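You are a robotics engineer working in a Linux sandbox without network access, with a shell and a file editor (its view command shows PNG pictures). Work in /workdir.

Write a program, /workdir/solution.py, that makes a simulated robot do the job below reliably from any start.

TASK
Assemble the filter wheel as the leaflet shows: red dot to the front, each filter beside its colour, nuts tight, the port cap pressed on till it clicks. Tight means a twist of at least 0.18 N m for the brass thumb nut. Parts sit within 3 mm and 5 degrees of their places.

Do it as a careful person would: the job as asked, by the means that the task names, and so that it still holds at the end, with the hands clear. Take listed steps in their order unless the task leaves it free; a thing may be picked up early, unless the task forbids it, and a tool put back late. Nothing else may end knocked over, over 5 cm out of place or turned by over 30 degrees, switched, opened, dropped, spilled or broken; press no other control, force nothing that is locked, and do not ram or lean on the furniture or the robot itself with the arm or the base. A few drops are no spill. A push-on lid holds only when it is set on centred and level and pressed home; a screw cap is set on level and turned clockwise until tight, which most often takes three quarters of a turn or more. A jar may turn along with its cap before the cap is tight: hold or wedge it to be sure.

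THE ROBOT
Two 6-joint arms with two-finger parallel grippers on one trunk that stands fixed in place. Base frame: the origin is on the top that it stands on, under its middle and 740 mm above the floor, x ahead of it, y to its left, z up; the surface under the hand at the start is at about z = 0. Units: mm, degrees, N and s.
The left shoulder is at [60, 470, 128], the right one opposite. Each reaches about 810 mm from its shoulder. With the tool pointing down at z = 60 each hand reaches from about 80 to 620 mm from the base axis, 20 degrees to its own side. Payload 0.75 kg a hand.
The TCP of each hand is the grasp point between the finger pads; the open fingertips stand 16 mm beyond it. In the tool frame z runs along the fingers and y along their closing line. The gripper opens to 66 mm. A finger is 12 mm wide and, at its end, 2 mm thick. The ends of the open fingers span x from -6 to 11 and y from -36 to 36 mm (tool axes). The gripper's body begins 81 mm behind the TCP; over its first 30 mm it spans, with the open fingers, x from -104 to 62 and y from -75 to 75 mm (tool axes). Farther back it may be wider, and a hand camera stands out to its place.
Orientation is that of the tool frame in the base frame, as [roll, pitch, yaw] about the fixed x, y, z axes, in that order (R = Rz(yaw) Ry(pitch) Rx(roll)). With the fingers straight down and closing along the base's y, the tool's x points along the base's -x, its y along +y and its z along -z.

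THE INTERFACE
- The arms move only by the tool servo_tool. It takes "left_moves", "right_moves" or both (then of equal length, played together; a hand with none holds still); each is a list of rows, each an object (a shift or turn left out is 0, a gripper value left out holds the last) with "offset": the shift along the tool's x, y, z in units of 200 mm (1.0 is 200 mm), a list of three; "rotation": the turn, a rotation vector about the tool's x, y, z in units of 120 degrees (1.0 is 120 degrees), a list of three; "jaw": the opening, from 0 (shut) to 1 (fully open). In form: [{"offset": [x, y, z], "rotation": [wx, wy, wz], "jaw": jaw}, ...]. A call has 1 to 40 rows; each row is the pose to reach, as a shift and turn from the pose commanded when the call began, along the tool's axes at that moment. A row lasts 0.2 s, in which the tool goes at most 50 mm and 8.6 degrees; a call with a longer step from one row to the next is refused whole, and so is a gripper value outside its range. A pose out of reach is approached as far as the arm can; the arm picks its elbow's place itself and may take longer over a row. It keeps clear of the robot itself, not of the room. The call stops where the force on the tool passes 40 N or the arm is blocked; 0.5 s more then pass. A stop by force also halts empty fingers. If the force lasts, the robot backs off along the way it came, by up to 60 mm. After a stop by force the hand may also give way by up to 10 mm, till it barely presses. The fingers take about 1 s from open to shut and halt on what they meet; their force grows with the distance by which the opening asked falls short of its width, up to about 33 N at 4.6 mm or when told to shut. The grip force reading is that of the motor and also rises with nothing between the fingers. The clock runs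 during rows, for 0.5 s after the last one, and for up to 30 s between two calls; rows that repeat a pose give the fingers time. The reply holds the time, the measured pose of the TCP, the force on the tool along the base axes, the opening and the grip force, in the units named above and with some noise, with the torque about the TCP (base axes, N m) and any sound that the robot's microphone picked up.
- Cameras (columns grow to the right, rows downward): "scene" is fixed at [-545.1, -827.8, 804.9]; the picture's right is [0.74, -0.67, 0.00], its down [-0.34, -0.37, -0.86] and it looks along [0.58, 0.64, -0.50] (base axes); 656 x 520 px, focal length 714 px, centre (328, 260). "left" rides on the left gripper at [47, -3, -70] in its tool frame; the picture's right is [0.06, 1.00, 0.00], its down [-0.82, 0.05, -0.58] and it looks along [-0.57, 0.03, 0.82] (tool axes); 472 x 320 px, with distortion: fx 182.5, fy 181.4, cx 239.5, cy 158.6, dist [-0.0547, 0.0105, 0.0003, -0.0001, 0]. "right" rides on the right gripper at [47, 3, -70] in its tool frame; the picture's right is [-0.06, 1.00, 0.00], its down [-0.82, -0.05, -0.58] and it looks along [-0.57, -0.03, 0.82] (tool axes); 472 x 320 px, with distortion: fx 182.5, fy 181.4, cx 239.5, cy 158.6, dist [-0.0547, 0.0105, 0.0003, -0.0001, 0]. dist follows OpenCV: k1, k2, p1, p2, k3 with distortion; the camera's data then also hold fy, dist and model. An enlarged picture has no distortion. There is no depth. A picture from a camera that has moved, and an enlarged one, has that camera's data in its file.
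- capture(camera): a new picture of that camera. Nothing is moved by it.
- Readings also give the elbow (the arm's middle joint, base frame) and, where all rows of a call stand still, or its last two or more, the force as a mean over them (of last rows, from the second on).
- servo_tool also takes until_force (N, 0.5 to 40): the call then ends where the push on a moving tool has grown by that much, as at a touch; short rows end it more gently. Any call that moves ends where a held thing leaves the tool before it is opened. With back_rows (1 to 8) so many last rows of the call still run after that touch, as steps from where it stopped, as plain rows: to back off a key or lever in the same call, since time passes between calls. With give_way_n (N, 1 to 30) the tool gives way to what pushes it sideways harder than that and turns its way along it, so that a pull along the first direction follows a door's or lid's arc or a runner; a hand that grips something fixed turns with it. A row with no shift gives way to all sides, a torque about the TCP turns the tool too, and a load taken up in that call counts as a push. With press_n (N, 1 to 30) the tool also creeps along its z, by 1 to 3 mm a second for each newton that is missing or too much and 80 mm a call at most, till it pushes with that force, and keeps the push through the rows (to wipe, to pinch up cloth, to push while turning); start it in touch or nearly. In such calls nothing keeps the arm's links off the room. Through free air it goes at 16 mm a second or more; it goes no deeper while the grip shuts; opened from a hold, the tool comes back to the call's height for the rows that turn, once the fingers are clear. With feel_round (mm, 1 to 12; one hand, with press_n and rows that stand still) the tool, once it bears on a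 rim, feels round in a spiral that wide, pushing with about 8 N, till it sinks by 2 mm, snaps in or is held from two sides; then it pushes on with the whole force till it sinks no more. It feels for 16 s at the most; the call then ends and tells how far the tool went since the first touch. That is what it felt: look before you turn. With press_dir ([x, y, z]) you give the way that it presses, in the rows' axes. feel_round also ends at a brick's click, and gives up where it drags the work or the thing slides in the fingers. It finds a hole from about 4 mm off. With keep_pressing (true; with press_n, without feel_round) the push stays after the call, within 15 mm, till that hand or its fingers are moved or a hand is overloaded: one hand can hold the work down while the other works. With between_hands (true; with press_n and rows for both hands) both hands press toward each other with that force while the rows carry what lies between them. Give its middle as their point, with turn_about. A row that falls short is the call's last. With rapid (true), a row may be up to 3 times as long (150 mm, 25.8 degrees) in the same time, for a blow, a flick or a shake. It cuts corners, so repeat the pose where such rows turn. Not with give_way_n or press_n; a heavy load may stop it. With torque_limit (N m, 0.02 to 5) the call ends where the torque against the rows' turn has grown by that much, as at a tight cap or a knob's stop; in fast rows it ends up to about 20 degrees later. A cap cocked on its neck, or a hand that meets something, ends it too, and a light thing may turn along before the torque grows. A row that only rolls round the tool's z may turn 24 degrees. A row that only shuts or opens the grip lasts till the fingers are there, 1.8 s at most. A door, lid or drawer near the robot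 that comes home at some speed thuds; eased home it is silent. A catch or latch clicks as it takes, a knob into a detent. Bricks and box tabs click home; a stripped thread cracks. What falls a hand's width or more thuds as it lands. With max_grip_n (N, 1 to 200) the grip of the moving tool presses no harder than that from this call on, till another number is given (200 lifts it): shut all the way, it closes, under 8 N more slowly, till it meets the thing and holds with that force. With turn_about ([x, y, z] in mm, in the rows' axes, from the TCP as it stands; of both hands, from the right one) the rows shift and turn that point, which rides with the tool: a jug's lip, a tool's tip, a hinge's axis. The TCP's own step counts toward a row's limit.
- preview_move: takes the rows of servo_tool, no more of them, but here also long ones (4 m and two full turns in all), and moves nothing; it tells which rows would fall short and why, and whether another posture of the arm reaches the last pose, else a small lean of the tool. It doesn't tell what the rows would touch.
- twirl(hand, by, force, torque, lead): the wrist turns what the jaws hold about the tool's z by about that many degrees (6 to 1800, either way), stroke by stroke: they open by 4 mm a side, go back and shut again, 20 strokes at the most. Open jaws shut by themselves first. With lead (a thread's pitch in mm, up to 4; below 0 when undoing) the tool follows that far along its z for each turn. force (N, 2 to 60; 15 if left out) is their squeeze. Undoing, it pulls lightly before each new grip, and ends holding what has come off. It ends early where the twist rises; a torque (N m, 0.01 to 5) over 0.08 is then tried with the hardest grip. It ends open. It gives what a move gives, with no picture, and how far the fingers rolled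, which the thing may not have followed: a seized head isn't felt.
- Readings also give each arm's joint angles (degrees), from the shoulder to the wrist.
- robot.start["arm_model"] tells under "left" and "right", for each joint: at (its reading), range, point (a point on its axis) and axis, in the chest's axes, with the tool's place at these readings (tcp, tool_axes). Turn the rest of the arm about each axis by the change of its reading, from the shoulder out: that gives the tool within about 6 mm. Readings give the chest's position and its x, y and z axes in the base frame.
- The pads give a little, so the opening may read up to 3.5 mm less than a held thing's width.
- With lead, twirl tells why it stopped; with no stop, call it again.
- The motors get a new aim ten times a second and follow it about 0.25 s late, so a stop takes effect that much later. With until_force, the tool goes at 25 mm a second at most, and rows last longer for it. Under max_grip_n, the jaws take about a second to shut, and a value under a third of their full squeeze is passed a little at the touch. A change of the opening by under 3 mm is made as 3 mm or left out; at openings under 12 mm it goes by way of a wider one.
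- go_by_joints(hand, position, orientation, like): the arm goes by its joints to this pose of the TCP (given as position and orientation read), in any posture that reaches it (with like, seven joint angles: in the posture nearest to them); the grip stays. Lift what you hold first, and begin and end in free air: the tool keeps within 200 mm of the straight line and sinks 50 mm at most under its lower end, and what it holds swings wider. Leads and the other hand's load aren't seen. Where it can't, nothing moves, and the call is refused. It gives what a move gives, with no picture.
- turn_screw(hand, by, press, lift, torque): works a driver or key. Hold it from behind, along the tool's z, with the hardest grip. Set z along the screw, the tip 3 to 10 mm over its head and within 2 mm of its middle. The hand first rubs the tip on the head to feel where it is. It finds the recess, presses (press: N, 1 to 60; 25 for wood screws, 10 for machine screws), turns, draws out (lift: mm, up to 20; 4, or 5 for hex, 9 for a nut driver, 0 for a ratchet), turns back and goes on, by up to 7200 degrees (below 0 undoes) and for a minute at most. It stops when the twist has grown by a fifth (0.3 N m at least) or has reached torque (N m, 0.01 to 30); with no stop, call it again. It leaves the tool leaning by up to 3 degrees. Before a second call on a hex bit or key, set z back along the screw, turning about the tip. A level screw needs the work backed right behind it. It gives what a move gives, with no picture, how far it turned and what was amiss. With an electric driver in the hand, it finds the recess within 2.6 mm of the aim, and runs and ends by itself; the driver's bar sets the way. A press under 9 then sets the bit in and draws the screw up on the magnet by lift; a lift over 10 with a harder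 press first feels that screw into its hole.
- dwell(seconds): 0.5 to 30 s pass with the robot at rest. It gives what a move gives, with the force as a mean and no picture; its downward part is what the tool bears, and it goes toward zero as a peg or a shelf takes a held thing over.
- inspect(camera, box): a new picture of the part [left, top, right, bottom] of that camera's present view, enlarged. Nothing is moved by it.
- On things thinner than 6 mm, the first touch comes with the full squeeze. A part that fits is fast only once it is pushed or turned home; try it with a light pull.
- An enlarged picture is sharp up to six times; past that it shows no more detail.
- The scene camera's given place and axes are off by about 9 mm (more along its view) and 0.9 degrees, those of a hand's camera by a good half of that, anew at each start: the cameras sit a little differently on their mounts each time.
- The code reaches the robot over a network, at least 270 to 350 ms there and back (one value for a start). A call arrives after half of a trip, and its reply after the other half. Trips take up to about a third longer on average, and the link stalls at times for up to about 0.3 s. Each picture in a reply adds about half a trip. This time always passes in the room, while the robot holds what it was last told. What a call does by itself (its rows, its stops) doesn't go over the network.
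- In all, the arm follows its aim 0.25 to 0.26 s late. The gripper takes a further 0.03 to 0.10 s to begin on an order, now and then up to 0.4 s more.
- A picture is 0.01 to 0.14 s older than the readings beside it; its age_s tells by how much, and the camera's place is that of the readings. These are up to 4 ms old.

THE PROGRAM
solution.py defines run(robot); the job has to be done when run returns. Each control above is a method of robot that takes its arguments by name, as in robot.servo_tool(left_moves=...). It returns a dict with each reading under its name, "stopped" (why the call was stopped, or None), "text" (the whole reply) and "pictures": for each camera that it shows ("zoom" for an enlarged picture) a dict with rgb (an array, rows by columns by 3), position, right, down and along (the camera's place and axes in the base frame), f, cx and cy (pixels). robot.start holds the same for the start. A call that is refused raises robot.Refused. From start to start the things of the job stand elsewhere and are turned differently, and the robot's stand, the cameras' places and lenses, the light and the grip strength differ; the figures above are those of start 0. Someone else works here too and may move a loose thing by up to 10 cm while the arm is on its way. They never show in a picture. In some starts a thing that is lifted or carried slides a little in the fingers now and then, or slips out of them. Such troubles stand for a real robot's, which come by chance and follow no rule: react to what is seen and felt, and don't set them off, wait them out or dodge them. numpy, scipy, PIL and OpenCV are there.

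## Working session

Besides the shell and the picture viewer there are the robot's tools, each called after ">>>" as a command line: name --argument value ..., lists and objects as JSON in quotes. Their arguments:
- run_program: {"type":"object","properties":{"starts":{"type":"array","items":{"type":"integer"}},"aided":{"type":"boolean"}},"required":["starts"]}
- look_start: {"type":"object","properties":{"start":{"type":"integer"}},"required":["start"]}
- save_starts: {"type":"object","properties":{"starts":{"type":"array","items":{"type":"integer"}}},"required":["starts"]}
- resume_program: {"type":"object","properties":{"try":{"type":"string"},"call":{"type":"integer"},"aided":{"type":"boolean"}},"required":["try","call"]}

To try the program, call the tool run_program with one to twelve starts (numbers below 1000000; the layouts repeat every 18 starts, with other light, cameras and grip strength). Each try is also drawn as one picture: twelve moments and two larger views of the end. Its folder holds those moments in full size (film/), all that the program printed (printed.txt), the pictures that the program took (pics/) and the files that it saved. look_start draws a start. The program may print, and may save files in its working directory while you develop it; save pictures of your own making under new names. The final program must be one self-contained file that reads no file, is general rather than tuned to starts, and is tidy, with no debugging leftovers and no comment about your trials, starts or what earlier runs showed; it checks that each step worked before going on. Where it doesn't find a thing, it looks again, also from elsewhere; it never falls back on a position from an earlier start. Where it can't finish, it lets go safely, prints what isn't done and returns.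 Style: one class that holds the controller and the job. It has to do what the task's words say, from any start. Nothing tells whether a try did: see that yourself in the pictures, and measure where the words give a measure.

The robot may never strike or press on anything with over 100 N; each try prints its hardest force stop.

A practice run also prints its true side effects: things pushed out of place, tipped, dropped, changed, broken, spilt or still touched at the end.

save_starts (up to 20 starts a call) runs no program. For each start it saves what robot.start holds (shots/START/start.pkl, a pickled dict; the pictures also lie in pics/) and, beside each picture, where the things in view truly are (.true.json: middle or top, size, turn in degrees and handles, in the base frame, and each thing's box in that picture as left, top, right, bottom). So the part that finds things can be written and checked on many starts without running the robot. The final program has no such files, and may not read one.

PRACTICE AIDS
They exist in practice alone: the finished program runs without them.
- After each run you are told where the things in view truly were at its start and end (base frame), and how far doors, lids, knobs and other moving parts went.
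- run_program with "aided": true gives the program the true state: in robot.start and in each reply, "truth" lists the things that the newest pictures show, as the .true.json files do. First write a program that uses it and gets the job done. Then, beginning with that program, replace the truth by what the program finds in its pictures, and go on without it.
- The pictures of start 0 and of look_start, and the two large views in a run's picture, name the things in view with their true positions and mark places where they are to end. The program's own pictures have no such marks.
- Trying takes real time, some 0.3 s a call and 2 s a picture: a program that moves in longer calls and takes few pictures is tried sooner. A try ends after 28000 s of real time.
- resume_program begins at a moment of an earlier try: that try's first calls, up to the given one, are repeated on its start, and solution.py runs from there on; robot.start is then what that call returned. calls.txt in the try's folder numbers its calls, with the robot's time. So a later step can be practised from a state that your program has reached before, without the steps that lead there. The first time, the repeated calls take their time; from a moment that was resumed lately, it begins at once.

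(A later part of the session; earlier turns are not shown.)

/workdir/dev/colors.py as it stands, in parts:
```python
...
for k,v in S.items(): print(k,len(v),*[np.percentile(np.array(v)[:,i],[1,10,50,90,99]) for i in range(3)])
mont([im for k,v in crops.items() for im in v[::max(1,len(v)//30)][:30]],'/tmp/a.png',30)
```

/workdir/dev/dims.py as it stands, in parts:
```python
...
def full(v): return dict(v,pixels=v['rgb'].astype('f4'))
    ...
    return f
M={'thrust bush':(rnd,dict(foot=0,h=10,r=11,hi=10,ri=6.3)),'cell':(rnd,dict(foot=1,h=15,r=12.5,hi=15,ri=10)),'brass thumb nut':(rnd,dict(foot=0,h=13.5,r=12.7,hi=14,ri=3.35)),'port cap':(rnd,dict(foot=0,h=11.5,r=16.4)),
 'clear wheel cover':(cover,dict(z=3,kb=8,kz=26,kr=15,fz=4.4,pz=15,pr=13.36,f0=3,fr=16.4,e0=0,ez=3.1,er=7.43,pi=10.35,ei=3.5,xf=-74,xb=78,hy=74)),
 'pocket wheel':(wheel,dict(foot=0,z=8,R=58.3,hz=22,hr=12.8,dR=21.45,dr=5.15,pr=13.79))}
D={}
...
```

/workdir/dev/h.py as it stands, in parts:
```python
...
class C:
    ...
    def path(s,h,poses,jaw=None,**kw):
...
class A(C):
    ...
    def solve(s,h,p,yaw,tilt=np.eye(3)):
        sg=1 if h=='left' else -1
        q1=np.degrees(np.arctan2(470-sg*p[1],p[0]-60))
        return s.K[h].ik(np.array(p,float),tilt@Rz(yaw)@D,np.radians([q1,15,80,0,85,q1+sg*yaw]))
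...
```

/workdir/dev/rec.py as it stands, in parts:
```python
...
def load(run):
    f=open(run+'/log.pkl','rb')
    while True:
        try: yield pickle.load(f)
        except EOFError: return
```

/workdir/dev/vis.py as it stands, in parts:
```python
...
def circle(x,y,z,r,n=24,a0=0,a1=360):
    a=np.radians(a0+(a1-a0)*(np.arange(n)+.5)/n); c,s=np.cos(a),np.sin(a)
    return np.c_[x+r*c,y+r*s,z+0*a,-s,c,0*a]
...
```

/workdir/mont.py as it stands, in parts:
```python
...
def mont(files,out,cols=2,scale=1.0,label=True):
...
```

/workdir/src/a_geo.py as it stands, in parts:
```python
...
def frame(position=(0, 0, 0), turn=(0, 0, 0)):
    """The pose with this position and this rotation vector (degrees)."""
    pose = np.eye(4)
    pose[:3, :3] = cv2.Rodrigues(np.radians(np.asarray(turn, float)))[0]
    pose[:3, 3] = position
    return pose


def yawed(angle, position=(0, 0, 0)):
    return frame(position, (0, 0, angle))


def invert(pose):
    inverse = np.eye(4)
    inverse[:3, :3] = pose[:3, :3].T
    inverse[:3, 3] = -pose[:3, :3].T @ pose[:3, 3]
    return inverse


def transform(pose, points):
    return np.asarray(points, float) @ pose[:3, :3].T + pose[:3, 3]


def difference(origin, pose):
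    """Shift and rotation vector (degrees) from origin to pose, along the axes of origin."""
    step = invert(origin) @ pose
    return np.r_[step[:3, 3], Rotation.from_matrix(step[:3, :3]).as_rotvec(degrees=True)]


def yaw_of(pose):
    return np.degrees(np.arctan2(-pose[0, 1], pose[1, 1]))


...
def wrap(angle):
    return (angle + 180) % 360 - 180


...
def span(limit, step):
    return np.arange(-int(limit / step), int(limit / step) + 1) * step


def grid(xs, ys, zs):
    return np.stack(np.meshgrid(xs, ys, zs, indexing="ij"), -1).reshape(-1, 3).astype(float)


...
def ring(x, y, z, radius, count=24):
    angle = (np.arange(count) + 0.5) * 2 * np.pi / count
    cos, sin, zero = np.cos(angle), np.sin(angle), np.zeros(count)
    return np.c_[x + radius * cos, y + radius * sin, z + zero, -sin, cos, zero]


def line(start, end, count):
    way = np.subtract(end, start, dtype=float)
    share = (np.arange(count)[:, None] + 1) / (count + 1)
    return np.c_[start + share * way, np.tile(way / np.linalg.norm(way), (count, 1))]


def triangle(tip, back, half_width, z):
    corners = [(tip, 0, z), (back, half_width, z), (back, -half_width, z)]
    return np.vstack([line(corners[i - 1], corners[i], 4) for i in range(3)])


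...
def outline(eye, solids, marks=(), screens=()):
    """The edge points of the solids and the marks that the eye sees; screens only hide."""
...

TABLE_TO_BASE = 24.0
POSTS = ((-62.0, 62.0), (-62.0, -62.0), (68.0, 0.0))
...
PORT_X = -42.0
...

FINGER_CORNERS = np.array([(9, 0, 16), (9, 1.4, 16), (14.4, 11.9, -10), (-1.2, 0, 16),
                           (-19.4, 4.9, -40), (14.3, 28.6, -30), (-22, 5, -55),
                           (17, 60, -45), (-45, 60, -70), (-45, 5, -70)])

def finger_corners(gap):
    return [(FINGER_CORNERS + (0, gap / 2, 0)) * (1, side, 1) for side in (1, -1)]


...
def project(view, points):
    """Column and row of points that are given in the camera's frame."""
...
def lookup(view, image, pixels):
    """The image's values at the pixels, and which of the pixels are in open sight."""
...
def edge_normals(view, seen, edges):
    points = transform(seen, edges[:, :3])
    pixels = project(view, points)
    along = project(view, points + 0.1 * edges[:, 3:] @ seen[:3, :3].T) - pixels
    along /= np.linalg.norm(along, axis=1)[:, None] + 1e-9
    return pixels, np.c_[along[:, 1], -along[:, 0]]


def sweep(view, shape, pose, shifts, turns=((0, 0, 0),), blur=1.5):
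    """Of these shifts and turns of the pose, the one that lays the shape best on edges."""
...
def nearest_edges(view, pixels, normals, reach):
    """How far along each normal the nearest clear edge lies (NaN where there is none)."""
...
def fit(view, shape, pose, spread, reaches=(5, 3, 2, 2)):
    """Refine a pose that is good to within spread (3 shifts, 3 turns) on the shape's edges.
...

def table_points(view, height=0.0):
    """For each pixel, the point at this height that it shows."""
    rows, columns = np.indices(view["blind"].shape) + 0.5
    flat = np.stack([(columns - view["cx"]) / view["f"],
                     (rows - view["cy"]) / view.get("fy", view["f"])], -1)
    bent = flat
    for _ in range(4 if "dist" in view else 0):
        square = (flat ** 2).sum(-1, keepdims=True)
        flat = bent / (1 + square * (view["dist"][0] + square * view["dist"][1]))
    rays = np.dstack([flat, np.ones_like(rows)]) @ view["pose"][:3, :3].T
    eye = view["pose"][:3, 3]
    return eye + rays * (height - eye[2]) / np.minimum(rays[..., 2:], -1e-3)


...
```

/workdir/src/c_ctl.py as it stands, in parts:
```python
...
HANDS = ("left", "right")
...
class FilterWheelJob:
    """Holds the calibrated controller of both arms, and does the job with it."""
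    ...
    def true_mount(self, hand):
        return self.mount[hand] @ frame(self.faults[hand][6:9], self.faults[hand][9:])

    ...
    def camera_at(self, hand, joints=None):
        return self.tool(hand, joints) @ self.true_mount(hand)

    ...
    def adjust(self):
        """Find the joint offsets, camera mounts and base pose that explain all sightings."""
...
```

```bash
cd /workdir && cat > dev/bund.py <<'E'
import a_geo
from a_geo import *
def bund(items,mk,d,free,spread,reaches=(5,4,3,2,2,2),verbose=True):
    """items: [view, pose, prior pose]"""
    d=dict(d); hid=a_geo.hidden; S=np.diag(np.asarray(spread,float)**-2)
    for reach in reaches:
        nf=len(free); H=np.eye(nf)*1.; b=np.zeros(nf); Q=[]
        for it in items:
            v,P,G=it; tc=invert(v['pose'])
            P,q,_=fit(v,mk(d),P,np.asarray(spread)*3,(reach,)); 
            eye=invert(tc@P)[:3,3]; keep=[]
            a_geo.hidden=lambda *a:(keep.append(hid(*a)),keep[-1])[1]; E=mk(d)(eye); 
            px,n=edge_normals(v,tc@P,E); off=nearest_edges(v,px,n,reach); ok=np.isfinite(off)&lookup(v,v['blind'],px)[1]
            f=lambda pts:(project(v,transform(tc@P,pts))*n).sum(1)[ok]
            Jd=[]
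            for k in free:
                it2=iter(keep); a_geo.hidden=lambda *a:next(it2); Jd.append((f(mk({**d,k:d[k]+1e-4})(eye)[:,:3])-f(E[:,:3]))/1e-4)
            a_geo.hidden=hid; Jd=np.array(Jd).T
            Jp=np.array([(f(E[:,:3]+e*.01)-f(E[:,:3]))/.01 for e in np.eye(3)]).T; Jp=np.c_[Jp,np.radians(np.cross(E[ok,:3],Jp))]
            r=off[ok]; w=.3/(1+(4*r/reach)**2); G=yawed(yaw_of(P),(P[0,3],P[1,3],G[2,3])) if spread[0]>20 else G
            A=Jp.T@(Jp*w[:,None])+S; B=Jd.T@(Jp*w[:,None]); bp=Jp.T@(w*r)-S@difference(G,P); Ai=np.linalg.inv(A)
            H+=Jd.T@(Jd*w[:,None])-B@Ai@B.T; b+=Jd.T@(w*r)-B@Ai@bp; Q.append((it,P,Ai,B,bp,q))
        x=np.linalg.solve(H,b)
        for k,e in zip(free,x): d[k]+=e
        for it,P,Ai,B,bp,q in Q: s=Ai@(bp-B.T@x); it[1]=P@frame(s[:3],s[3:])
    if verbose: print({k:round(float(x),2) for k,x in d.items()},'\n  match',np.array([q[-1] for q in Q]),'z',np.array([it[1][2,3]-it[2][2,3] for it in items]))
    return d
def draw(v,shape,P,k=2):
    im=cv2.resize(v['rgb'][:,:,::-1],None,fx=k,fy=k,interpolation=cv2.INTER_CUBIC); s=invert(v['pose'])@P
    px=project(v,transform(s,shape(invert(s)[:3,3])[:,:3])); cl=lookup(v,v['blind'],px)[1]
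    for (a,b),c in zip((px+.5)*k-.5,cl):
        if abs(a)<2000 and abs(b)<2000: cv2.circle(im,(int(a*16),int(b*16)),12,(0,255,0) if c else (0,0,255),-1,cv2.LINE_AA,4)
    return im
E
cat > /tmp/v.py <<'E'
import sys; sys.path[:0]=['src','dev','.']
from dims import *; from bund import *; from mont import mont
ims=[]
for n,(mk,d) in M.items():
    print(n); I=[]
    for t,z,run in D[n]:
        big=t['size'][0]>100; P0=yawed(t['yaw']+90 if big else 0,(*t['centre'][:2],0))
        P=sweep(z,mk(d),P0,grid(span(14,1),span(14,1),[0]),grid([0],[0],span(4,1)) if big else [(0,0,0)],2.5)
        P,q,_=fit(z,mk(d),P,(2,2,1,.2,.2,3),(8,5,3,2))
        if q>.3: I.append([z,P,P0])
    free=[k for k in d if k not in {'cell':['h','hi'],'thrust bush':['hi'],'brass thumb nut':['hi']}.get(n,[])]
    d=bund(I,mk,d,free,(50,50,.4,.15,.15,50))
    ims.append(draw(I[1][0],mk(d),I[1][1])[:,100:800])
mont(ims,'/tmp/a.png',3,.7)
E
python3 /tmp/v.py
```

```text
thrust bush
{'foot': 1.88, 'h': 10.9, 'r': 10.67, 'hi': 10.0, 'ri': 6.06} 
  match [0.96 0.96 0.9  0.   0.17 0.71 0.98] z [ 0.03 -0.23 -0.14  0.36  0.12 -0.25  0.14]
cell
{'foot': 0.58, 'h': 15.0, 'r': 12.47, 'hi': 15.0, 'ri': 9.95} 
  match [0.95 0.36 0.92 0.19 0.84 0.76 0.55 0.63 0.6  0.   0.52 0.   0.9  0.95 0.79 0.99 0.25 0.11 0.   0.  ] z [-0.09 -0.34 -0.11  0.26 -0.05 -0.01  0.29  0.21  0.18  0.46 -0.04 -0.43 -0.01 -0.24 -0.42 -0.34  0.2  -0.35  0.33  0.47]
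brass thumb nut
{'foot': 3.21, 'h': 13.99, 'r': 12.61, 'hi': 14.0, 'ri': 3.29} 
  match [0.68 0.76 0.8  0.67 0.54 0.64 0.04 0.69 0.66 0.67] z [ 0.03 -0.06  0.07 -0.03  0.08 -0.03  0.09 -0.12 -0.08  0.04]
port cap
{'foot': 1.02, 'h': 11.56, 'r': 16.52} 
  match [0.95 0.95 0.99 1.   0.96 1.   0.   0.   1.  ] z [ 0.26  0.28  0.03  0.38 -0.15 -0.1  -0.43 -0.48  0.23]
clear wheel coverTraceback (most recent call last):
  File "/tmp/v.py", line 12, in <module>
    d=bund(I,mk,d,free,(50,50,.4,.15,.15,50))
  File "/workdir/dev/bund.py", line 17, in bund
    it2=iter(keep); a_geo.hidden=lambda *a:next(it2); Jd.append((f(mk({**d,k:d[k]+1e-4})(eye)[:,:3])-f(E[:,:3]))/1e-4)
                                                                   ~~~~~~~~~~~~~~~~~~~~~^^^^^
  File "/workdir/dev/dims.py", line 11, in f
    return outline(eye,so,m)
  File "/workdir/src/a_geo.py", line 123, in outline
    return edges[~hidden(edges[:, :3], eye, [*solids, *screens])]
           ~~~~~^^^^^^^^^^^^^^^^^^^^^^^^^^^^^^^^^^^^^^^^^^^^^^^^^
IndexError: boolean index did not match indexed array along axis 0; size of axis is 524 but size of corresponding boolean axis is 526
```

View /tmp/a.png

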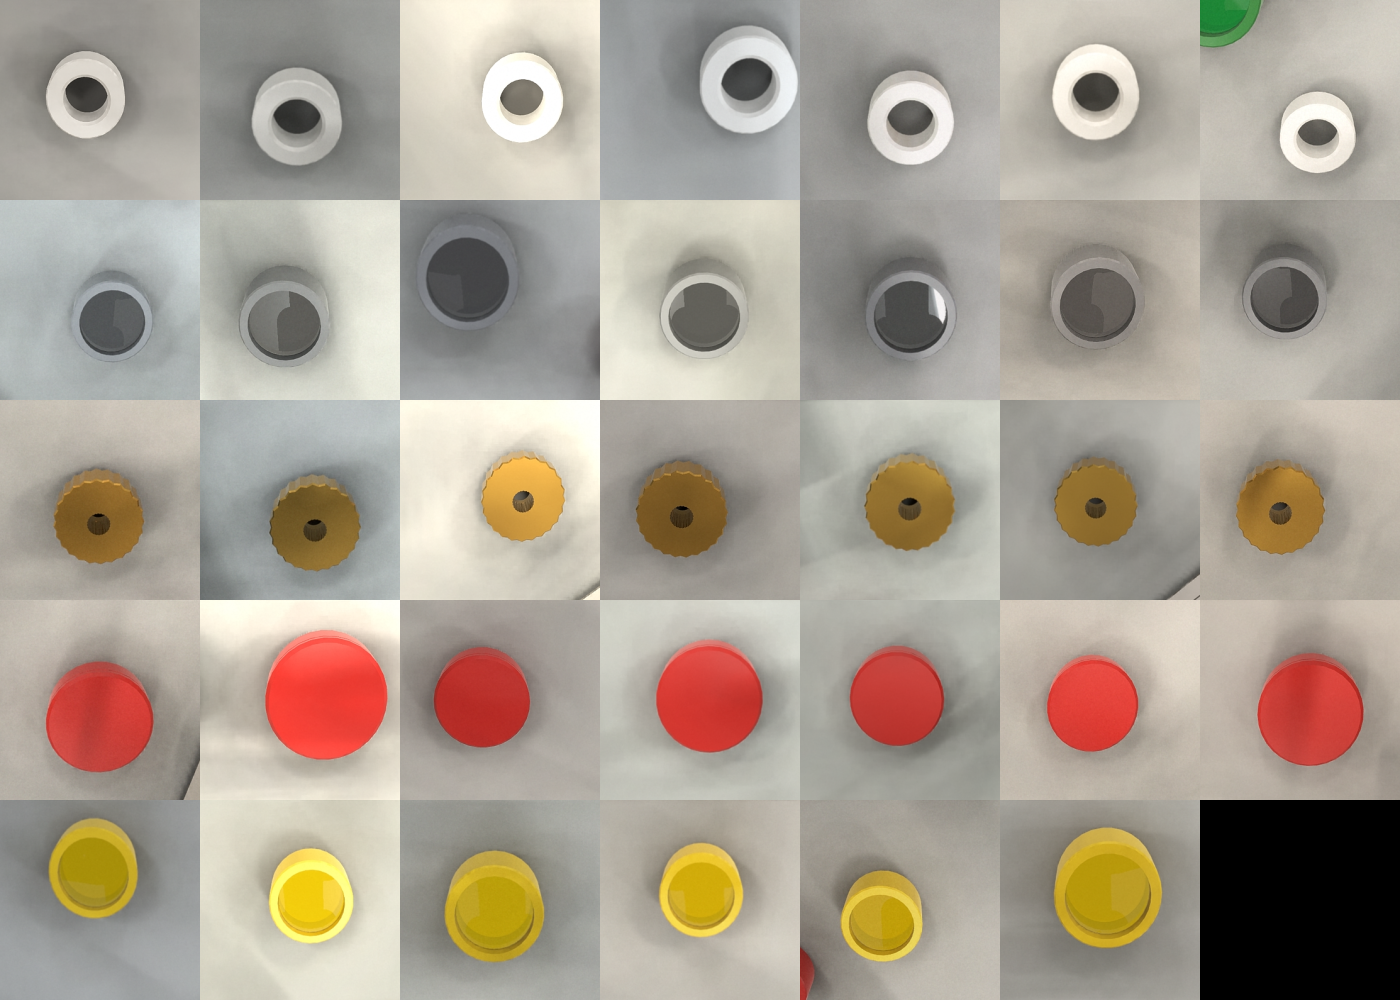

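```bash
cd /workdir && sed -i 's/    d=dict(d); hid/    d={k:x+.0013*(i+1) for i,(k,x) in enumerate(d.items())}; hid/; s/1e-4/1e-6/g' dev/bund.py && sed -i 's/(50,50,.4,.15,.15,50)/(21,21,.4,.15,.15,1)/' /tmp/v.py && rm /tmp/a.png && python3 /tmp/v.py
```

```text
thrust bush
{'foot': 2.3, 'h': 11.25, 'r': 10.65, 'hi': 10.01, 'ri': 6.06} 
  match [0.98 0.94 0.9  0.96 0.98 0.94 1.  ] z [-0.03 -0.34 -0.22  0.48  0.52 -0.43  0.09]
cell
{'foot': 0.69, 'h': 15.0, 'r': 12.48, 'hi': 15.01, 'ri': 9.96} 
  match [0.93 0.88 0.98 0.89 0.93 0.74 1.   1.   0.89 0.95 0.68 1.   0.93 0.96 0.96 0.96 0.88 0.87 0.91 0.96] z [-0.14 -0.61 -0.09  0.28  0.03 -0.08  0.33  0.25  0.16  0.76 -0.13 -0.58  0.01 -0.26 -0.68 -0.46  0.26 -0.38  0.39  0.95]
brass thumb nut
{'foot': 3.01, 'h': 13.91, 'r': 12.64, 'hi': 14.01, 'ri': 3.29} 
  match [0.76 0.77 0.92 0.74 0.76 0.79 0.72 0.67 0.76 0.79] z [ 0.12 -0.18  0.14  0.13  0.14 -0.01  0.1  -0.36 -0.15  0.05]
port cap
{'foot': 1.32, 'h': 11.92, 'r': 16.45} 
  match [0.97 1.   1.   1.   0.99 1.   0.99 1.   1.  ] z [ 0.38  0.43  0.12  0.52 -0.08 -0.03 -0.98 -0.68  0.37]
clear wheel cover
{'z': 2.85, 'kb': 10.82, 'kz': 25.01, 'kr': 14.8, 'fz': 5.86, 'pz': 15.74, 'pr': 13.31, 'f0': 5.42, 'fr': 16.43, 'e0': 0.96, 'ez': 3.09, 'er': 7.56, 'pi': 10.29, 'ei': 3.48, 'xf': -75.86, 'xb': 76.23, 'hy': 73.6} 
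  match [0.46 0.72 0.74 0.53 0.7  0.43 0.68 0.54 0.61 0.58] z [ 0.06 -0.47 -0.3   0.42 -1.01  0.43 -0.06  0.33 -0.05  0.64]
pocket wheel
{'foot': 0.0, 'z': 5.18, 'R': 58.36, 'hz': 20.05, 'hr': 12.9, 'dR': 21.46, 'dr': 5.17, 'pr': 13.76} 
  match [0.96 0.96 0.96 0.9  0.96 0.94 0.95 0.98 0.97 0.98] z [ 0.06 -0.32  0.29  0.02 -0.06  0.15 -0.27  0.1   0.16 -0.13]
```

View /tmp/a.png

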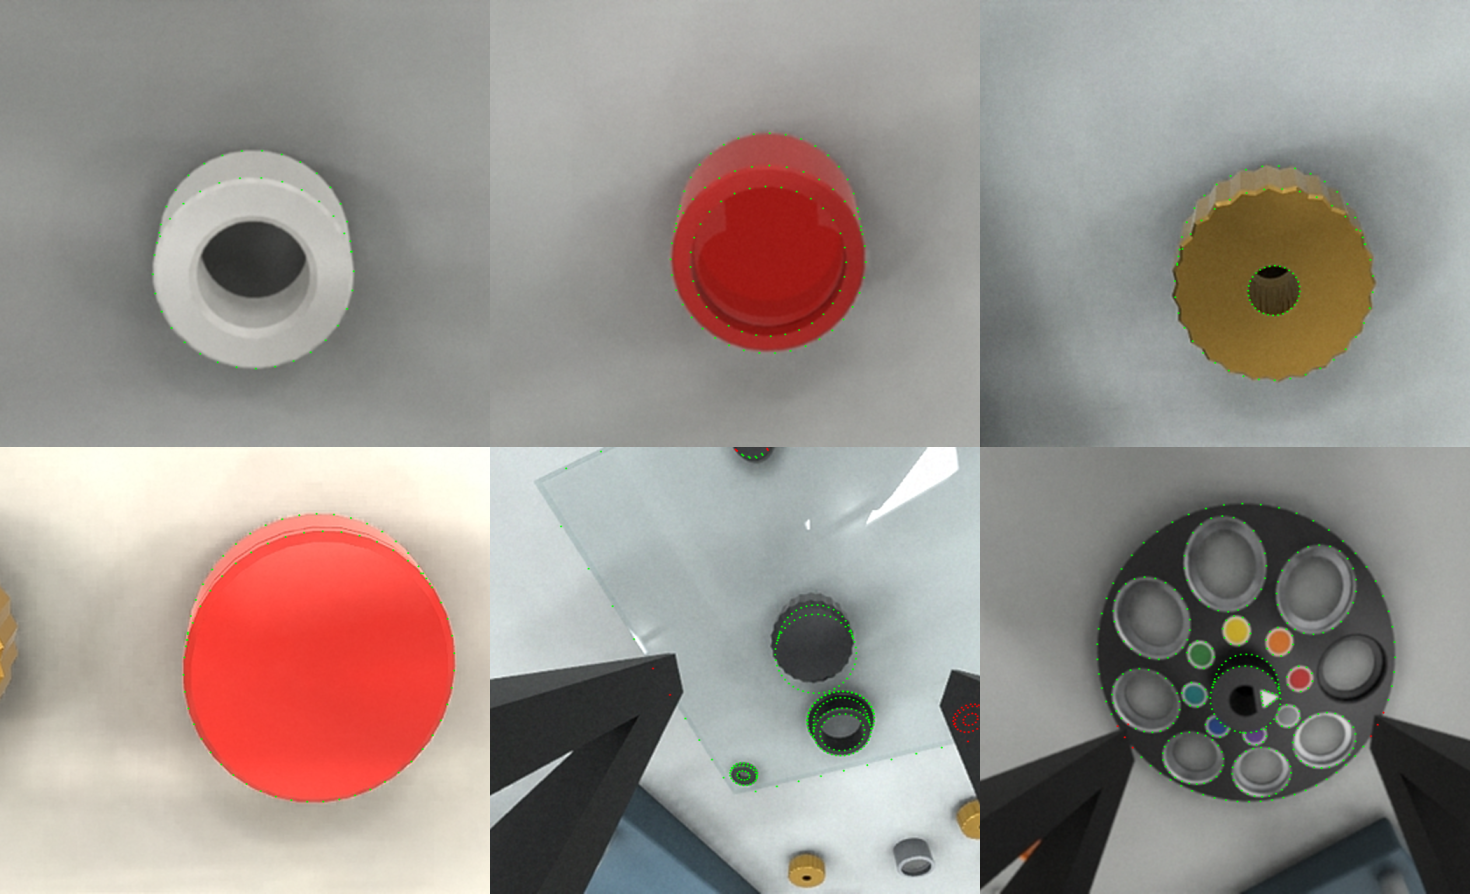

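```bash
cd /workdir && cat > /tmp/v.py <<'E'
import sys; sys.path[:0]=['src','dev','.']
from dims import *; from bund import *; from mont import mont
mk,d=M['pocket wheel']; d=dict(d,hz=22.8); out=[]
for t,z,run in D['pocket wheel']:
    P0=yawed(t['yaw']+90,(*t['centre'][:2],-2.7)); P=sweep(z,mk(d),P0,grid(span(14,1),span(14,1),[0]),grid([0],[0],span(4,1)),2.5); P,q,_=fit(z,mk(d),P,(2,2,3,.2,.2,3),(8,5,3,2))
    rays=[(z['pose'][:3,3],transform(P,(0,0,8)))]
    for v in pickle.load(open(run+'/data.pkl','rb'))[1][1:]:
        v=full(v); Q=sweep(v,mk(d),P,grid(span(6,1),span(6,1),[0])); Q,q,I=fit(v,mk(d),Q,(3,3,3,.2,.2,1),(3,2,2))
        if q>.6 and I[0,0]>30: rays.append((v['pose'][:3,3],transform(Q,(0,0,8))))
    A=[];b=[]
    for c,p in rays: u=(p-c)/np.linalg.norm(p-c); N=np.eye(3)-np.outer(u,u); A.append(N); b.append(N@c)
    X=np.linalg.lstsq(np.vstack(A),np.concatenate(b),rcond=None); c,p=rays[0]
    out.append((len(rays),X[0][2],np.linalg.norm(X[0]-c)/np.linalg.norm(p-c)*42,*np.sqrt(X[1])[:1].tolist()))
print(np.array([o for o in out if len(o)==4]))
def cover(d):
    def f(eye):
        z=d['z']; so=[(d['kx'],0,d['kb'],d['kz'],d['kr']),(d['px'],0,d['fz'],d['pz'],d['pr']),(d['px'],0,d['f0'],d['fz'],d['fr'])]+[(x,y,d['e0'],d['ez'],d['er']) for x,y in POSTS]
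        m=[ring(d['px'],0,d['pz']+.01,d['pi'])]+[ring(x,y,d['ez']+.01,d['ei'],12) for x,y in POSTS]
        m+=[line((x,-74,z),(x,74,z),10) for x in (d['xf'],d['xb'])]+[line((-74,y,z),(78,y,z),10) for y in (-d['hy'],d['hy'])]
        return outline(eye,so,m)
    return f
for kx in (3,6,9):
    d=dict(M['clear wheel cover'][1],kx=kx,px=-42,xf=-76,xb=76,kz=25); I=[]
    for t,z,run in D['clear wheel cover']:
        P0=yawed(t['yaw']+90,(*t['centre'][:2],0)); P=sweep(z,cover(d),P0,grid(span(14,1),span(14,1),[0]),grid([0],[0],span(4,1)),2.5)
        I.append([z,fit(z,cover(d),P,(2,2,1,.2,.2,3),(8,5,3,2))[0],P0])
    d=bund(I,cover,d,list(d),(21,21,.4,.15,.15,1),(8,6,5,4,3,2,2,2))
mont([draw(i[0],cover(d),i[1]) for i in I[:4]],'/tmp/a.png',2,.75)
E
python3 /tmp/v.py
```

```text
[[ 3.    4.99 42.14  1.06]
 [ 2.    3.68 42.37  1.16]
 [ 3.    6.1  41.77  0.75]
 [ 3.    5.41 41.89  0.78]
 [ 3.    3.91 42.49  1.21]
 [ 2.    7.71 41.17  0.36]
 [ 3.    7.15 41.56  0.95]
 [ 3.    3.02 42.79  0.87]
 [ 3.    4.69 42.21  1.31]]
{'z': 1.8, 'kb': 8.48, 'kz': 22.08, 'kr': 14.97, 'fz': 3.69, 'pz': 13.72, 'pr': 13.25, 'f0': 3.24, 'fr': 16.61, 'e0': -1.21, 'ez': 1.76, 'er': 7.48, 'pi': 10.37, 'ei': 3.49, 'xf': -74.03, 'xb': 78.19, 'hy': 74.05, 'kx': 5.03, 'px': -42.03} 
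  match [0.92 0.89 0.94 0.91 0.94 0.9  0.95 0.89 0.92 0.95] z [ 0.17 -0.14  0.12  0.31 -0.55 -0.08 -0.02  0.21 -0.08  0.04]
{'z': 1.78, 'kb': 8.47, 'kz': 22.07, 'kr': 14.97, 'fz': 3.83, 'pz': 13.81, 'pr': 13.15, 'f0': 3.12, 'fr': 16.59, 'e0': -1.21, 'ez': 1.76, 'er': 7.48, 'pi': 10.37, 'ei': 3.49, 'xf': -74.04, 'xb': 78.2, 'hy': 74.06, 'kx': 5.03, 'px': -42.0} 
  match [0.92 0.89 0.95 0.92 0.96 0.89 0.94 0.89 0.92 0.96] z [ 0.17 -0.13  0.13  0.31 -0.55 -0.07 -0.02  0.22 -0.07  0.01]
{'z': 1.77, 'kb': 8.46, 'kz': 22.07, 'kr': 14.97, 'fz': 3.85, 'pz': 13.82, 'pr': 13.14, 'f0': 3.08, 'fr': 16.59, 'e0': -1.2, 'ez': 1.75, 'er': 7.49, 'pi': 10.37, 'ei': 3.49, 'xf': -74.04, 'xb': 78.2, 'hy': 74.06, 'kx': 5.03, 'px': -42.01} 
  match [0.92 0.89 0.95 0.92 0.96 0.88 0.94 0.88 0.92 0.96] z [ 0.17 -0.12  0.13  0.31 -0.55 -0.07 -0.02  0.22 -0.06  0.01]
```

View /tmp/a.png

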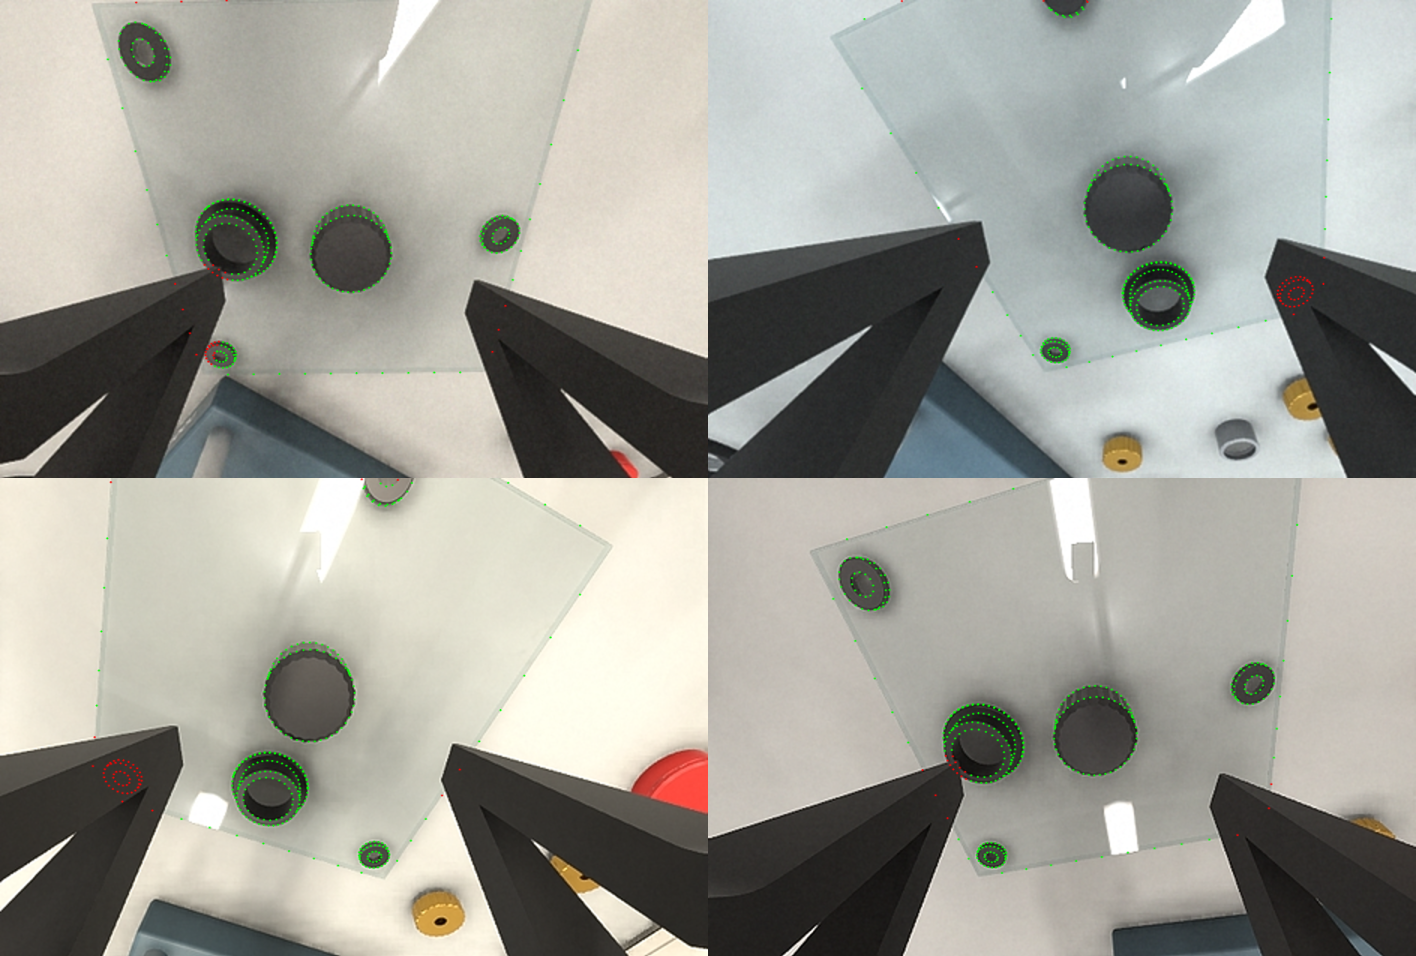

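```bash
cd /workdir && sed -i 's/TABLE_TO_BASE = 24.0/TABLE_TO_BASE = 26.0/' src/a_geo.py && cat src/a_geo.py src/c_ctl.py > /tmp/sol.py && cat > /tmp/v.py <<'E'
import sys,pickle,glob; sys.path[:0]=['/tmp','src','dev','.']
from sol import *
np.set_printoptions(precision=2,suppress=True,linewidth=200)
F=[];R=[]
for run in sorted(glob.glob('runs/01[12]*')):
    d,V,fing=pickle.load(open(run+'/data.pkl','rb')); j=FilterWheelJob.__new__(FilterWheelJob); j.__dict__=d
    S0=j.sightings; j.sightings=[s for s in S0 if s[1] is not None]; j.adjust()
    for h in HANDS:
        A=j.true_mount(h); B=j.mount[h]@frame(fing[h][6:9],fing[h][9:]); F.append(difference(frame((0,0,10)),A@invert(B)@frame((0,0,10))))
print(np.mean(F,0),np.std(F,0)); m=np.mean(F,0)*[1,0,0,0,1,0]; C=frame((0,0,10))@frame(m[:3],m[3:])@frame((0,0,-10)); print(transform(C,FINGER_CORNERS))
for run in sorted(glob.glob('runs/01[12]*')):
    d,V,fing=pickle.load(open(run+'/data.pkl','rb')); j=FilterWheelJob.__new__(FilterWheelJob); j.__dict__=d
    j.sightings=[s if s[1] is not None else (s[0],None,s[2]@invert(C),s[3]) for s in j.sightings]; j.adjust()
    R+=[difference(j.base,j.camera_at(h,q)@seen) for h,q,seen,w in j.sightings if q is not None]
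    for v in V[1:]: v['pose']=j.camera_at(v['camera'],v['joints'])
    pickle.dump((j.__dict__,V,fing),open(run+'/data2.pkl','wb'))
    if '012' in run:
        CU,ST=pickle.load(open(run+'/close.pkl','rb'))
        for t,*vs in CU:
            for v in vs: v['pose']=j.camera_at(v['camera'],v['joints'])
        pickle.dump((CU,ST),open(run+'/close.pkl','wb'))
print(np.std(R,0))
E
python3 /tmp/v.py; cat > /tmp/v2.py <<'E'
import sys; sys.path[:0]=['src','dev','.']
from dims import *; from bund import *; from mont import mont
def cover(d):
    def f(eye):
        z=d['z']; so=[(5,0,d['kb'],d['kz'],d['kr']),(-42,0,d['fz'],d['pz'],d['pr']),(-42,0,d['f0'],d['fz'],d['fr'])]+[(x,y,d['e0'],d['ez'],d['er']) for x,y in POSTS]
        m=[ring(-42,0,d['pz']+.01,d['pi'])]+[ring(x,y,d['ez']+.01,d['ei'],12) for x,y in POSTS]
        m+=[line((x,-74,z),(x,74,z),10) for x in (d['xf'],d['xb'])]+[line((-74,y,z),(78,y,z),10) for y in (-d['hy'],d['hy'])]
        return outline(eye,so,m)
    return f
def rnd(d): return lambda eye: outline(eye,[(0,0,d['foot'],d['h'],d['r'])],[ring(0,0,d['h']+.01,d['ri'],32)] if 'ri' in d else [])
def bush(d):
    def f(eye):
        a=ring(0,0,d['z1'],d['r1'],32); b=ring(0,0,d['z2'],d['r1'],32); near=a[:,:2]@eye[:2]>.3*6*np.hypot(*eye[:2]); far=ring(0,0,0,6,32)[:,:2]@eye[:2]<-.5*6*np.hypot(*eye[:2])
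        near=ring(0,0,0,6,32)[:,:2]@eye[:2]>.3*6*np.hypot(*eye[:2])
        return np.vstack([outline(eye,[(0,0,d['foot'],d['h'],d['r'])]),a[near],b[far]])
    return f
M['clear wheel cover']=(cover,dict(z=4,kb=10.5,kz=24,kr=15,fz=6,pz=16,pr=13.2,f0=5,fr=16.6,e0=1,ez=4,er=7.5,pi=10.37,ei=3.5,xf=-74,xb=78,hy=74))
M['cell']=(rnd,dict(foot=1,h=15,r=12.7,ri=10.1)); M['brass thumb nut']=(rnd,dict(foot=3,h=14,r=12.8,ri=3.3)); M['port cap']=(rnd,dict(foot=1,h=11.5,r=16.7)); M['thrust bush']=(bush,dict(foot=.6,h=9.4,r=11,r1=6.3,z1=9.4,z2=.6))
ims=[]
for n,(mk,d) in M.items():
    print(n); I=[]
    for t,z,run in D[n]:
        big=t['size'][0]>100; P0=yawed(t['yaw']+90 if big else 0,(*t['centre'][:2],0))
        P=sweep(z,mk(d),P0,grid(span(14,1),span(14,1),[0]),grid([0],[0],span(4,1)) if big else [(0,0,0)],2.5)
        P,q,_=fit(z,mk(d),P,(2,2,1,.2,.2,3),(8,5,3,2))
        if q>.3: I.append([z,P,P0])
    d=bund(I,mk,d,[k for k in d if k!='h'],(21,21,.4,.15,.15,1))
    if 'bush' in n: ims+=[draw(i[0],mk(d),i[1])[:,100:800] for i in I[:3]]
mont(ims,'/tmp/a.png',3,.6)
E
python3 /tmp/v2.py
```

```text
[-0.57  0.04  0.62  0.01  0.38 -0.02] [0.24 0.28 1.28 0.17 0.19 0.32]
[[  8.47   0.    15.94]
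 [  8.47   1.4   15.94]
 [ 13.69  11.9  -10.1 ]
 [ -1.73   0.    16.01]
 [-20.31   4.9  -39.87]
 [ 13.46  28.6  -30.09]
 [-23.01   5.   -54.85]
 [ 16.06  60.   -45.11]
 [-46.11  60.   -69.7 ]
 [-46.11   5.   -69.7 ]]
[0.3  0.2  0.27 0.09 0.12 0.09]
thrust bush
{'foot': 0.19, 'h': 9.4, 'r': 10.96, 'r1': 6.15, 'z1': 8.95, 'z2': 0.74} 
  match [0.97 0.99 0.93 0.99 0.99 0.97 0.97] z [ 0.17 -0.42 -0.1   0.35  0.56 -0.51  0.02]
cell
{'foot': 0.53, 'h': 15.0, 'r': 12.67, 'ri': 10.11} 
  match [0.93 0.88 0.98 0.89 0.95 0.75 0.99 1.   0.89 0.96 0.84 1.   0.93 0.96 0.98 0.97 0.88 0.87 0.91 0.96] z [-0.04 -0.64 -0.15  0.11  0.07 -0.06  0.46  0.13 -0.03  0.5   0.49 -0.53  0.22 -0.49 -0.7  -0.5   0.16 -0.28  0.4   0.95]
brass thumb nut
{'foot': 3.41, 'h': 14.0, 'r': 12.86, 'ri': 3.34} 
  match [0.72 0.77 0.84 0.69 0.75 0.75 0.8  0.71 0.79 0.81] z [ 0.09 -0.08  0.18  0.05  0.18 -0.02  0.02 -0.22 -0.35  0.14]
port cap
{'foot': 0.76, 'h': 11.5, 'r': 16.76} 
  match [0.97 1.   1.   0.97 0.99 1.   0.97 1.   1.  ] z [ 0.49  0.41  0.11  0.48 -0.2   0.05 -0.97 -0.65  0.34]
clear wheel cover
{'z': 3.43, 'kb': 10.13, 'kz': 23.7, 'kr': 14.97, 'fz': 5.53, 'pz': 15.49, 'pr': 13.12, 'f0': 4.75, 'fr': 16.58, 'e0': 0.37, 'ez': 3.49, 'er': 7.46, 'pi': 10.37, 'ei': 3.54, 'xf': -74.03, 'xb': 78.18, 'hy': 74.05} 
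  match [0.94 0.9  0.95 0.93 0.96 0.88 0.94 0.9  0.91 0.96] z [ 0.16 -0.15  0.1   0.33 -0.55 -0.05 -0.01  0.02  0.11  0.04]
pocket wheel
{'foot': 0.0, 'z': 6.84, 'R': 58.36, 'hz': 21.69, 'hr': 12.9, 'dR': 21.46, 'dr': 5.17, 'pr': 13.76} 
  match [0.95 0.96 0.96 0.9  0.96 0.94 0.95 0.98 0.97 0.98] z [ 0.07 -0.27  0.3   0.05  0.02  0.09 -0.27  0.03  0.11 -0.12]
```

```bash
cd /workdir && python3 - <<'E'
s=open('src/a_geo.py').read()
s=s.replace("TABLE_TO_BASE = 26.0","TABLE_TO_BASE = 26.3")
a=s.index("FINGER_CORNERS ="); b=s.index("def finger_corners")
s=s[:a]+'''WHEEL_TOP, POCKET_FLOOR, BUSH_HEIGHT = 7.1, 1.9, 10.0
POCKET_WAYS = [-np.array([np.cos(k * np.pi / 4), np.sin(k * np.pi / 4)]) for k in range(8)]
WHEEL_SOLIDS = [(0, 0, 0, WHEEL_TOP, 58.36), (0, 0, WHEEL_TOP, 22, 12.9)]
EYELET_TOP, PORT_TOP, KNOB_X = 3.8, 15.8, 5.0
COVER_SOLIDS = [(KNOB_X, 0, 10.4, 24, 14.97), (PORT_X, 0, 5.8, PORT_TOP, 13.12),
                (PORT_X, 0, 5, 5.8, 16.58), *[(x, y, 0.6, EYELET_TOP, 7.46) for x, y in POSTS]]


def wheel_edges(eye, screens=()):
    marks = [triangle(-12.9, -6.16, 3.88, 22)]
    marks += [ring(*21.46 * way, WHEEL_TOP, 5.17, 10) for way in POCKET_WAYS]
    marks += [ring(*42 * way, WHEEL_TOP, 13.76) for way in POCKET_WAYS[1:]]
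    return outline(eye, WHEEL_SOLIDS, marks, screens)


def cover_edges(eye, screens=()):
    marks = [ring(PORT_X, 0, PORT_TOP, 10.37)]
    marks += [ring(x, y, EYELET_TOP, 3.54, 12) for x, y in POSTS]
    marks += [line((x, -74, 3.7), (x, 74, 3.7), 12) for x in (-74, 78.2)]
    marks += [line((-74, y, 3.7), (78, y, 3.7), 12) for y in (-74, 74)]
    return outline(eye, COVER_SOLIDS, marks, screens)


def bush_edges(eye):
    upper, lower = ring(0, 0, 8.95, 6.15, 32), ring(0, 0, 0.74, 6.15, 32)
    facing = upper[:, :2] @ eye[:2] / np.hypot(*eye[:2])
    return np.vstack([outline(eye, [(0, 0, 0.3, 9.5, 11)]), upper[facing > 2], lower[facing < -3]])


def cell_edges(eye):
    return outline(eye, [(0, 0, 0.6, 15, 12.7)], [ring(0, 0, 15, 10.12, 32)])


def nut_edges(eye):
    return outline(eye, [(0, 0, 3.4, 14, 12.88)], [ring(0, 0, 14, 3.34, 24)])


def cap_edges(eye):
    return outline(eye, [(0, 0, 0.8, 11.6, 16.78)])


FINGER_CORNERS = np.array([(8.47, 0, 16), (8.47, 1.4, 16), (13.69, 11.9, -10.04), (-1.73, 0, 16.07),
                           (-20.31, 4.9, -39.8), (13.46, 28.6, -30), (-23, 5, -55),
                           (16, 60, -45), (-46, 60, -70), (-46, 5, -70)])


'''+s[b:]
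a=s.index("def table_points")
s=s[:a]+'''# ---------------------------------------------------------------- the table from above

MAP_STEP = 2.0
MAP = np.stack(np.meshgrid(np.arange(-20, 680, MAP_STEP), span(620, MAP_STEP), indexing="ij"), -1)


def top_view(view, height=8.0):
    """The view laid out on MAP at this height, taking the table round about as white.

    Gives hue, saturation, brightness, and a weight that is 0 out of sight and 1 from right above.
    """
    points = np.dstack([MAP, np.full(MAP.shape[:2], height)])
    seen = transform(invert(view["pose"]), points)
    colour, clear = lookup(view, cv2.GaussianBlur(view["pixels"], (0, 0), 0.7), project(view, seen))
    steepness = (view["pose"][2, 3] - height) / np.linalg.norm(seen, axis=-1)
    weight = (clear & (seen[..., 2] > 0) & (steepness > 0.45)) * steepness ** 4
    table = (weight > 0) & (abs(MAP[..., 0] - 270) < 230) & (abs(MAP[..., 1]) < 480)
    white = np.percentile(colour[table], 70, axis=0) if table.any() else 255
    colour = (colour / (white + 1e-3)).astype(np.float32)
    hue, saturation, _ = cv2.split(cv2.cvtColor(colour, cv2.COLOR_RGB2HSV))
    bright = colour.mean(2)
    bare = ((weight > 0) & (saturation < 0.15) & (bright > 0.6)).astype(np.float32)
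    around = (cv2.blur(bright * bare, (35, 35)) + 0.02) / (cv2.blur(bare, (35, 35)) + 0.02)
    return hue, saturation, bright / around, weight


def ramp(values, low, high):
    return np.clip((values - low) / (high - low), 0, 1)


def hued(middle, width):
    return lambda hue, saturation, bright: ((abs(wrap(hue - middle)) < width)
                                            * ramp(saturation, 0.15, 0.4))


def greyish(hue, saturation, bright):
    return ramp(bright, 0.9, 0.65) * ramp(bright, 0.2, 0.35) * ramp(saturation, 0.35, 0.2)


def blackish(hue, saturation, bright):
    return ramp(bright, 0.8, 0.5) * ramp(saturation * bright, 0.15, 0.08)


def whitish(hue, saturation, bright):
    return ramp(bright, 0.95, 1.2) * ramp(saturation, 0.3, 0.15)


def slate(hue, saturation, bright):
    return (abs(hue - 205) < 18) * (saturation > 0.2) * (bright < 0.8)


def annulus(inner, outer):
    steps = span(outer, MAP_STEP)
    distance = np.hypot(*np.meshgrid(steps, steps))
    inside = (distance >= inner) & (distance <= outer)
    return inside.astype(np.float32) / inside.sum()


def likeness(layers, colour, hole, radius):
    """For each place on MAP, how much more this ring has the colour than what lies round it."""
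    total, weights_seen = 0, 0.02
    for *tones, weight in layers:
        clear = (weight > 0).astype(np.float32)
        tint = colour(*tones).astype(np.float32) * clear
        shares, sights = [], []
        for kernel in (annulus(hole, radius - 1), annulus(radius + 4, radius + 9), annulus(0, hole / 2)):
            sights.append(cv2.filter2D(clear, -1, kernel))
            shares.append(cv2.filter2D(tint, -1, kernel) / (sights[-1] + 1e-3))
        weight = weight * ramp(sights[0], 0.5, 1)
        rest = (shares[1] + shares[2]) / 2 if hole else shares[1]
        total, weights_seen = total + weight * (shares[0] - rest), weights_seen + weight
    return total / weights_seen


def peaks(scores, least, apart):
    """The places on MAP where the scores peak, best first."""
    scores, found = scores.copy(), []
    while scores.max() > least and len(found) < 6:
        found.append(MAP.reshape(-1, 2)[scores.argmax()])
        scores[np.linalg.norm(MAP - found[-1], axis=-1) < apart] = 0
    return found
'''
open('src/a_geo.py','w').write(s)
E
cat > /tmp/v.py <<'E'
import sys,pickle,glob,time; sys.path[:0]=['src','dev','.']
from a_geo import *; from truth import job
np.set_printoptions(precision=2,suppress=True,linewidth=200)
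LK={'red filter':(hued(0,10),0,12.7),'orange':(hued(22,10),0,12.7),'yellow':(hued(51,8),0,12.7),'green':(hued(130,22),0,12.7),'teal':(hued(183,14),0,12.7),'blue':(hued(227,15),0,12.7),'purple':(hued(267,20),0,12.7),
'grey':(greyish,0,11),'bush':(whitish,6.5,11.5),'nut':(hued(39,9),0,12.8),'cap':(hued(0,10),0,16.8),'pocket':(blackish,0,58),'cover':(blackish,0,15)}
R={k:[] for k in LK}; t0=time.time()
for run in sorted(glob.glob('runs/01[12]*')):
    d,V,_=pickle.load(open(run+'/data2.pkl','rb')); st=int(run.split('start')[1]); T=job(st); B=d['base']
    L=[top_view(dict(v,pixels=v['rgb'].astype('f4'))) for v in V[1:]]
    x,y=MAP[...,0],MAP[...,1]; W=[t['centre'] for t in T if 'pocket' in t['name']][0]
    ok=(np.maximum(abs(x-B[0,3]),abs(y-B[1,3]))>84)&(np.hypot(x,y)>60)&(np.hypot(x-60,abs(y)-470)>100)&~((x>505)&(abs(y-B[1,3])<170))&(x<640)&(abs(y)<560)
    for k,lk in LK.items():
        S=likeness(L,*lk)*ok; C=np.array([t['centre'][:2] for t in T if k in t['name']])
        if k!='pocket': S=S*(np.hypot(x-W[0],y-W[1])>62)
        D=np.linalg.norm(MAP[:,:,None]-C,axis=-1); tol=22
        true=min(S[D[...,i]<tol].max() for i in range(len(C))); F=S*(D.min(-1)>(70 if k in('pocket','cover') else 30)); p=MAP.reshape(-1,2)[F.argmax()]
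        near=[t['name'][:6] for t in T if np.hypot(*(p-t['centre'][:2]))<max(t['size'][0]*.7,25)]
        R[k].append(f"{true:.2f}/{F.max():.2f}"+(f"({st} {near or p})" if F.max()>true*.8 else ''))
for k,v in R.items(): print(k,*v)
print(time.time()-t0)
E
python3 /tmp/v.py
```

```text
red filter 0.95/0.74 0.89/0.75(101 ['port c']) 0.93/0.72 0.88/0.60 0.95/0.77(104 ['port c']) 0.74/0.68(106 ['port c']) 0.79/0.72(90 ['port c']) 0.80/0.68(92 [218. 496.]) 0.93/0.72 0.95/0.74 0.95/0.74 0.96/0.60
orange 0.89/0.12 0.69/0.18 0.88/0.18 0.92/0.18 0.91/0.12 0.79/0.17 0.85/0.22 0.90/0.16 0.96/0.13 0.98/0.15 0.95/0.14 0.90/0.16
yellow 0.92/0.47 0.89/0.82(101 [230. 544.]) 0.89/0.53 0.89/0.50 0.90/0.49 0.92/0.71 0.85/0.81(90 [224. 540.]) 0.91/0.86(92 [218. 540.]) 0.90/0.39 0.92/0.80(96 [232. 430.]) 0.77/0.84(97 [216. 432.]) 0.90/0.50
green 0.90/0.72 0.79/0.67(101 [228. 416.]) 0.94/0.38 0.86/0.69(103 [228. 220.]) 0.94/0.66 0.94/0.72 0.92/0.75(90 [222. 414.]) 0.95/0.74 0.94/0.71 0.92/0.40 0.90/0.44 0.94/0.68
teal 0.97/0.01 0.97/0.00 0.97/0.01 0.93/0.02 0.90/0.01 0.97/0.00 0.96/0.00 0.96/0.01 0.94/0.00 0.91/0.00 0.82/0.00 0.95/0.00
blue 0.97/0.83(100 [324. 410.]) 0.88/0.83(101 [312. 420.]) 0.89/0.71 0.94/0.62 0.95/0.83(104 [310. 424.]) 0.33/0.80(106 [310. 414.]) 0.89/0.81(90 [312. 420.]) 0.95/0.85(92 [302. 420.]) 0.90/0.81(93 [302. 416.]) 0.88/0.82(96 [314. 398.]) 0.86/0.83(97 [300. 402.]) 0.79/0.61
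purple 0.96/0.00 0.94/0.00 0.96/0.00 0.90/0.00 0.93/0.00 0.11/0.00 0.87/0.00 0.92/0.00 0.88/0.00 0.91/0.00 0.93/0.00 0.90/0.00
grey 0.61/0.72(100 ['clear ']) 0.64/0.67(101 ['clear ']) 0.65/0.68(102 ['clear ']) 0.65/0.72(103 ['clear ']) 0.80/0.63 0.69/0.73(106 ['clear ']) 0.88/0.66 0.80/0.66(92 ['clear ']) 0.51/0.76(93 ['clear ']) 0.70/0.74(96 ['clear ']) 0.66/0.68(97 [224. 470.]) 0.66/0.70(99 ['clear '])
bush 0.87/0.65 0.40/0.55(101 [326. 544.]) 0.77/0.59 0.83/0.52 0.34/0.48(104 [314. 546.]) 0.89/0.52 0.70/0.54 0.83/0.54 0.74/0.57 0.82/0.51 0.87/0.54 0.75/0.54
nut 0.45/0.38(100 [428. 492.]) 0.42/0.43(101 [408. 506.]) 0.84/0.35 0.93/0.31 0.45/0.46(104 [398. 508.]) 0.48/0.43(106 [408. 496.]) 0.95/0.48 0.73/0.50 0.34/0.44(93 [402. 502.]) 0.48/0.35 0.73/0.30 0.45/0.23
cap 0.95/0.79(100 ['red fi']) 0.97/0.81(101 ['red fi']) 0.88/0.84(102 ['red fi']) 0.87/0.84(103 ['red fi']) 0.96/0.79(104 ['red fi']) 0.96/0.78(106 ['red fi']) 0.95/0.76(90 ['red fi']) 0.94/0.83(92 ['red fi']) 0.96/0.88(93 ['red fi']) 0.93/0.83(96 ['red fi']) 0.95/0.80(97 ['red fi']) 0.94/0.84(99 ['red fi'])
pocket 0.26/0.20 0.19/0.29(101 [ 162. -460.]) 0.40/0.27 0.43/0.24 0.31/0.24 0.31/0.21 0.33/0.24 0.34/0.20 0.39/0.18 0.46/0.23 0.39/0.21 0.45/0.27
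cover 0.71/0.72(100 [410. 408.]) 0.96/0.70 0.92/0.69 0.78/0.59 0.66/0.69(104 [390. 424.]) 0.80/0.75(106 [396. 412.]) 0.97/0.69 0.95/0.80(92 [386. 420.]) 0.87/0.70 0.94/0.74 0.87/0.77(97 [384. 404.]) 0.78/0.69(99 ['grey f'])
37.854567527770996
```

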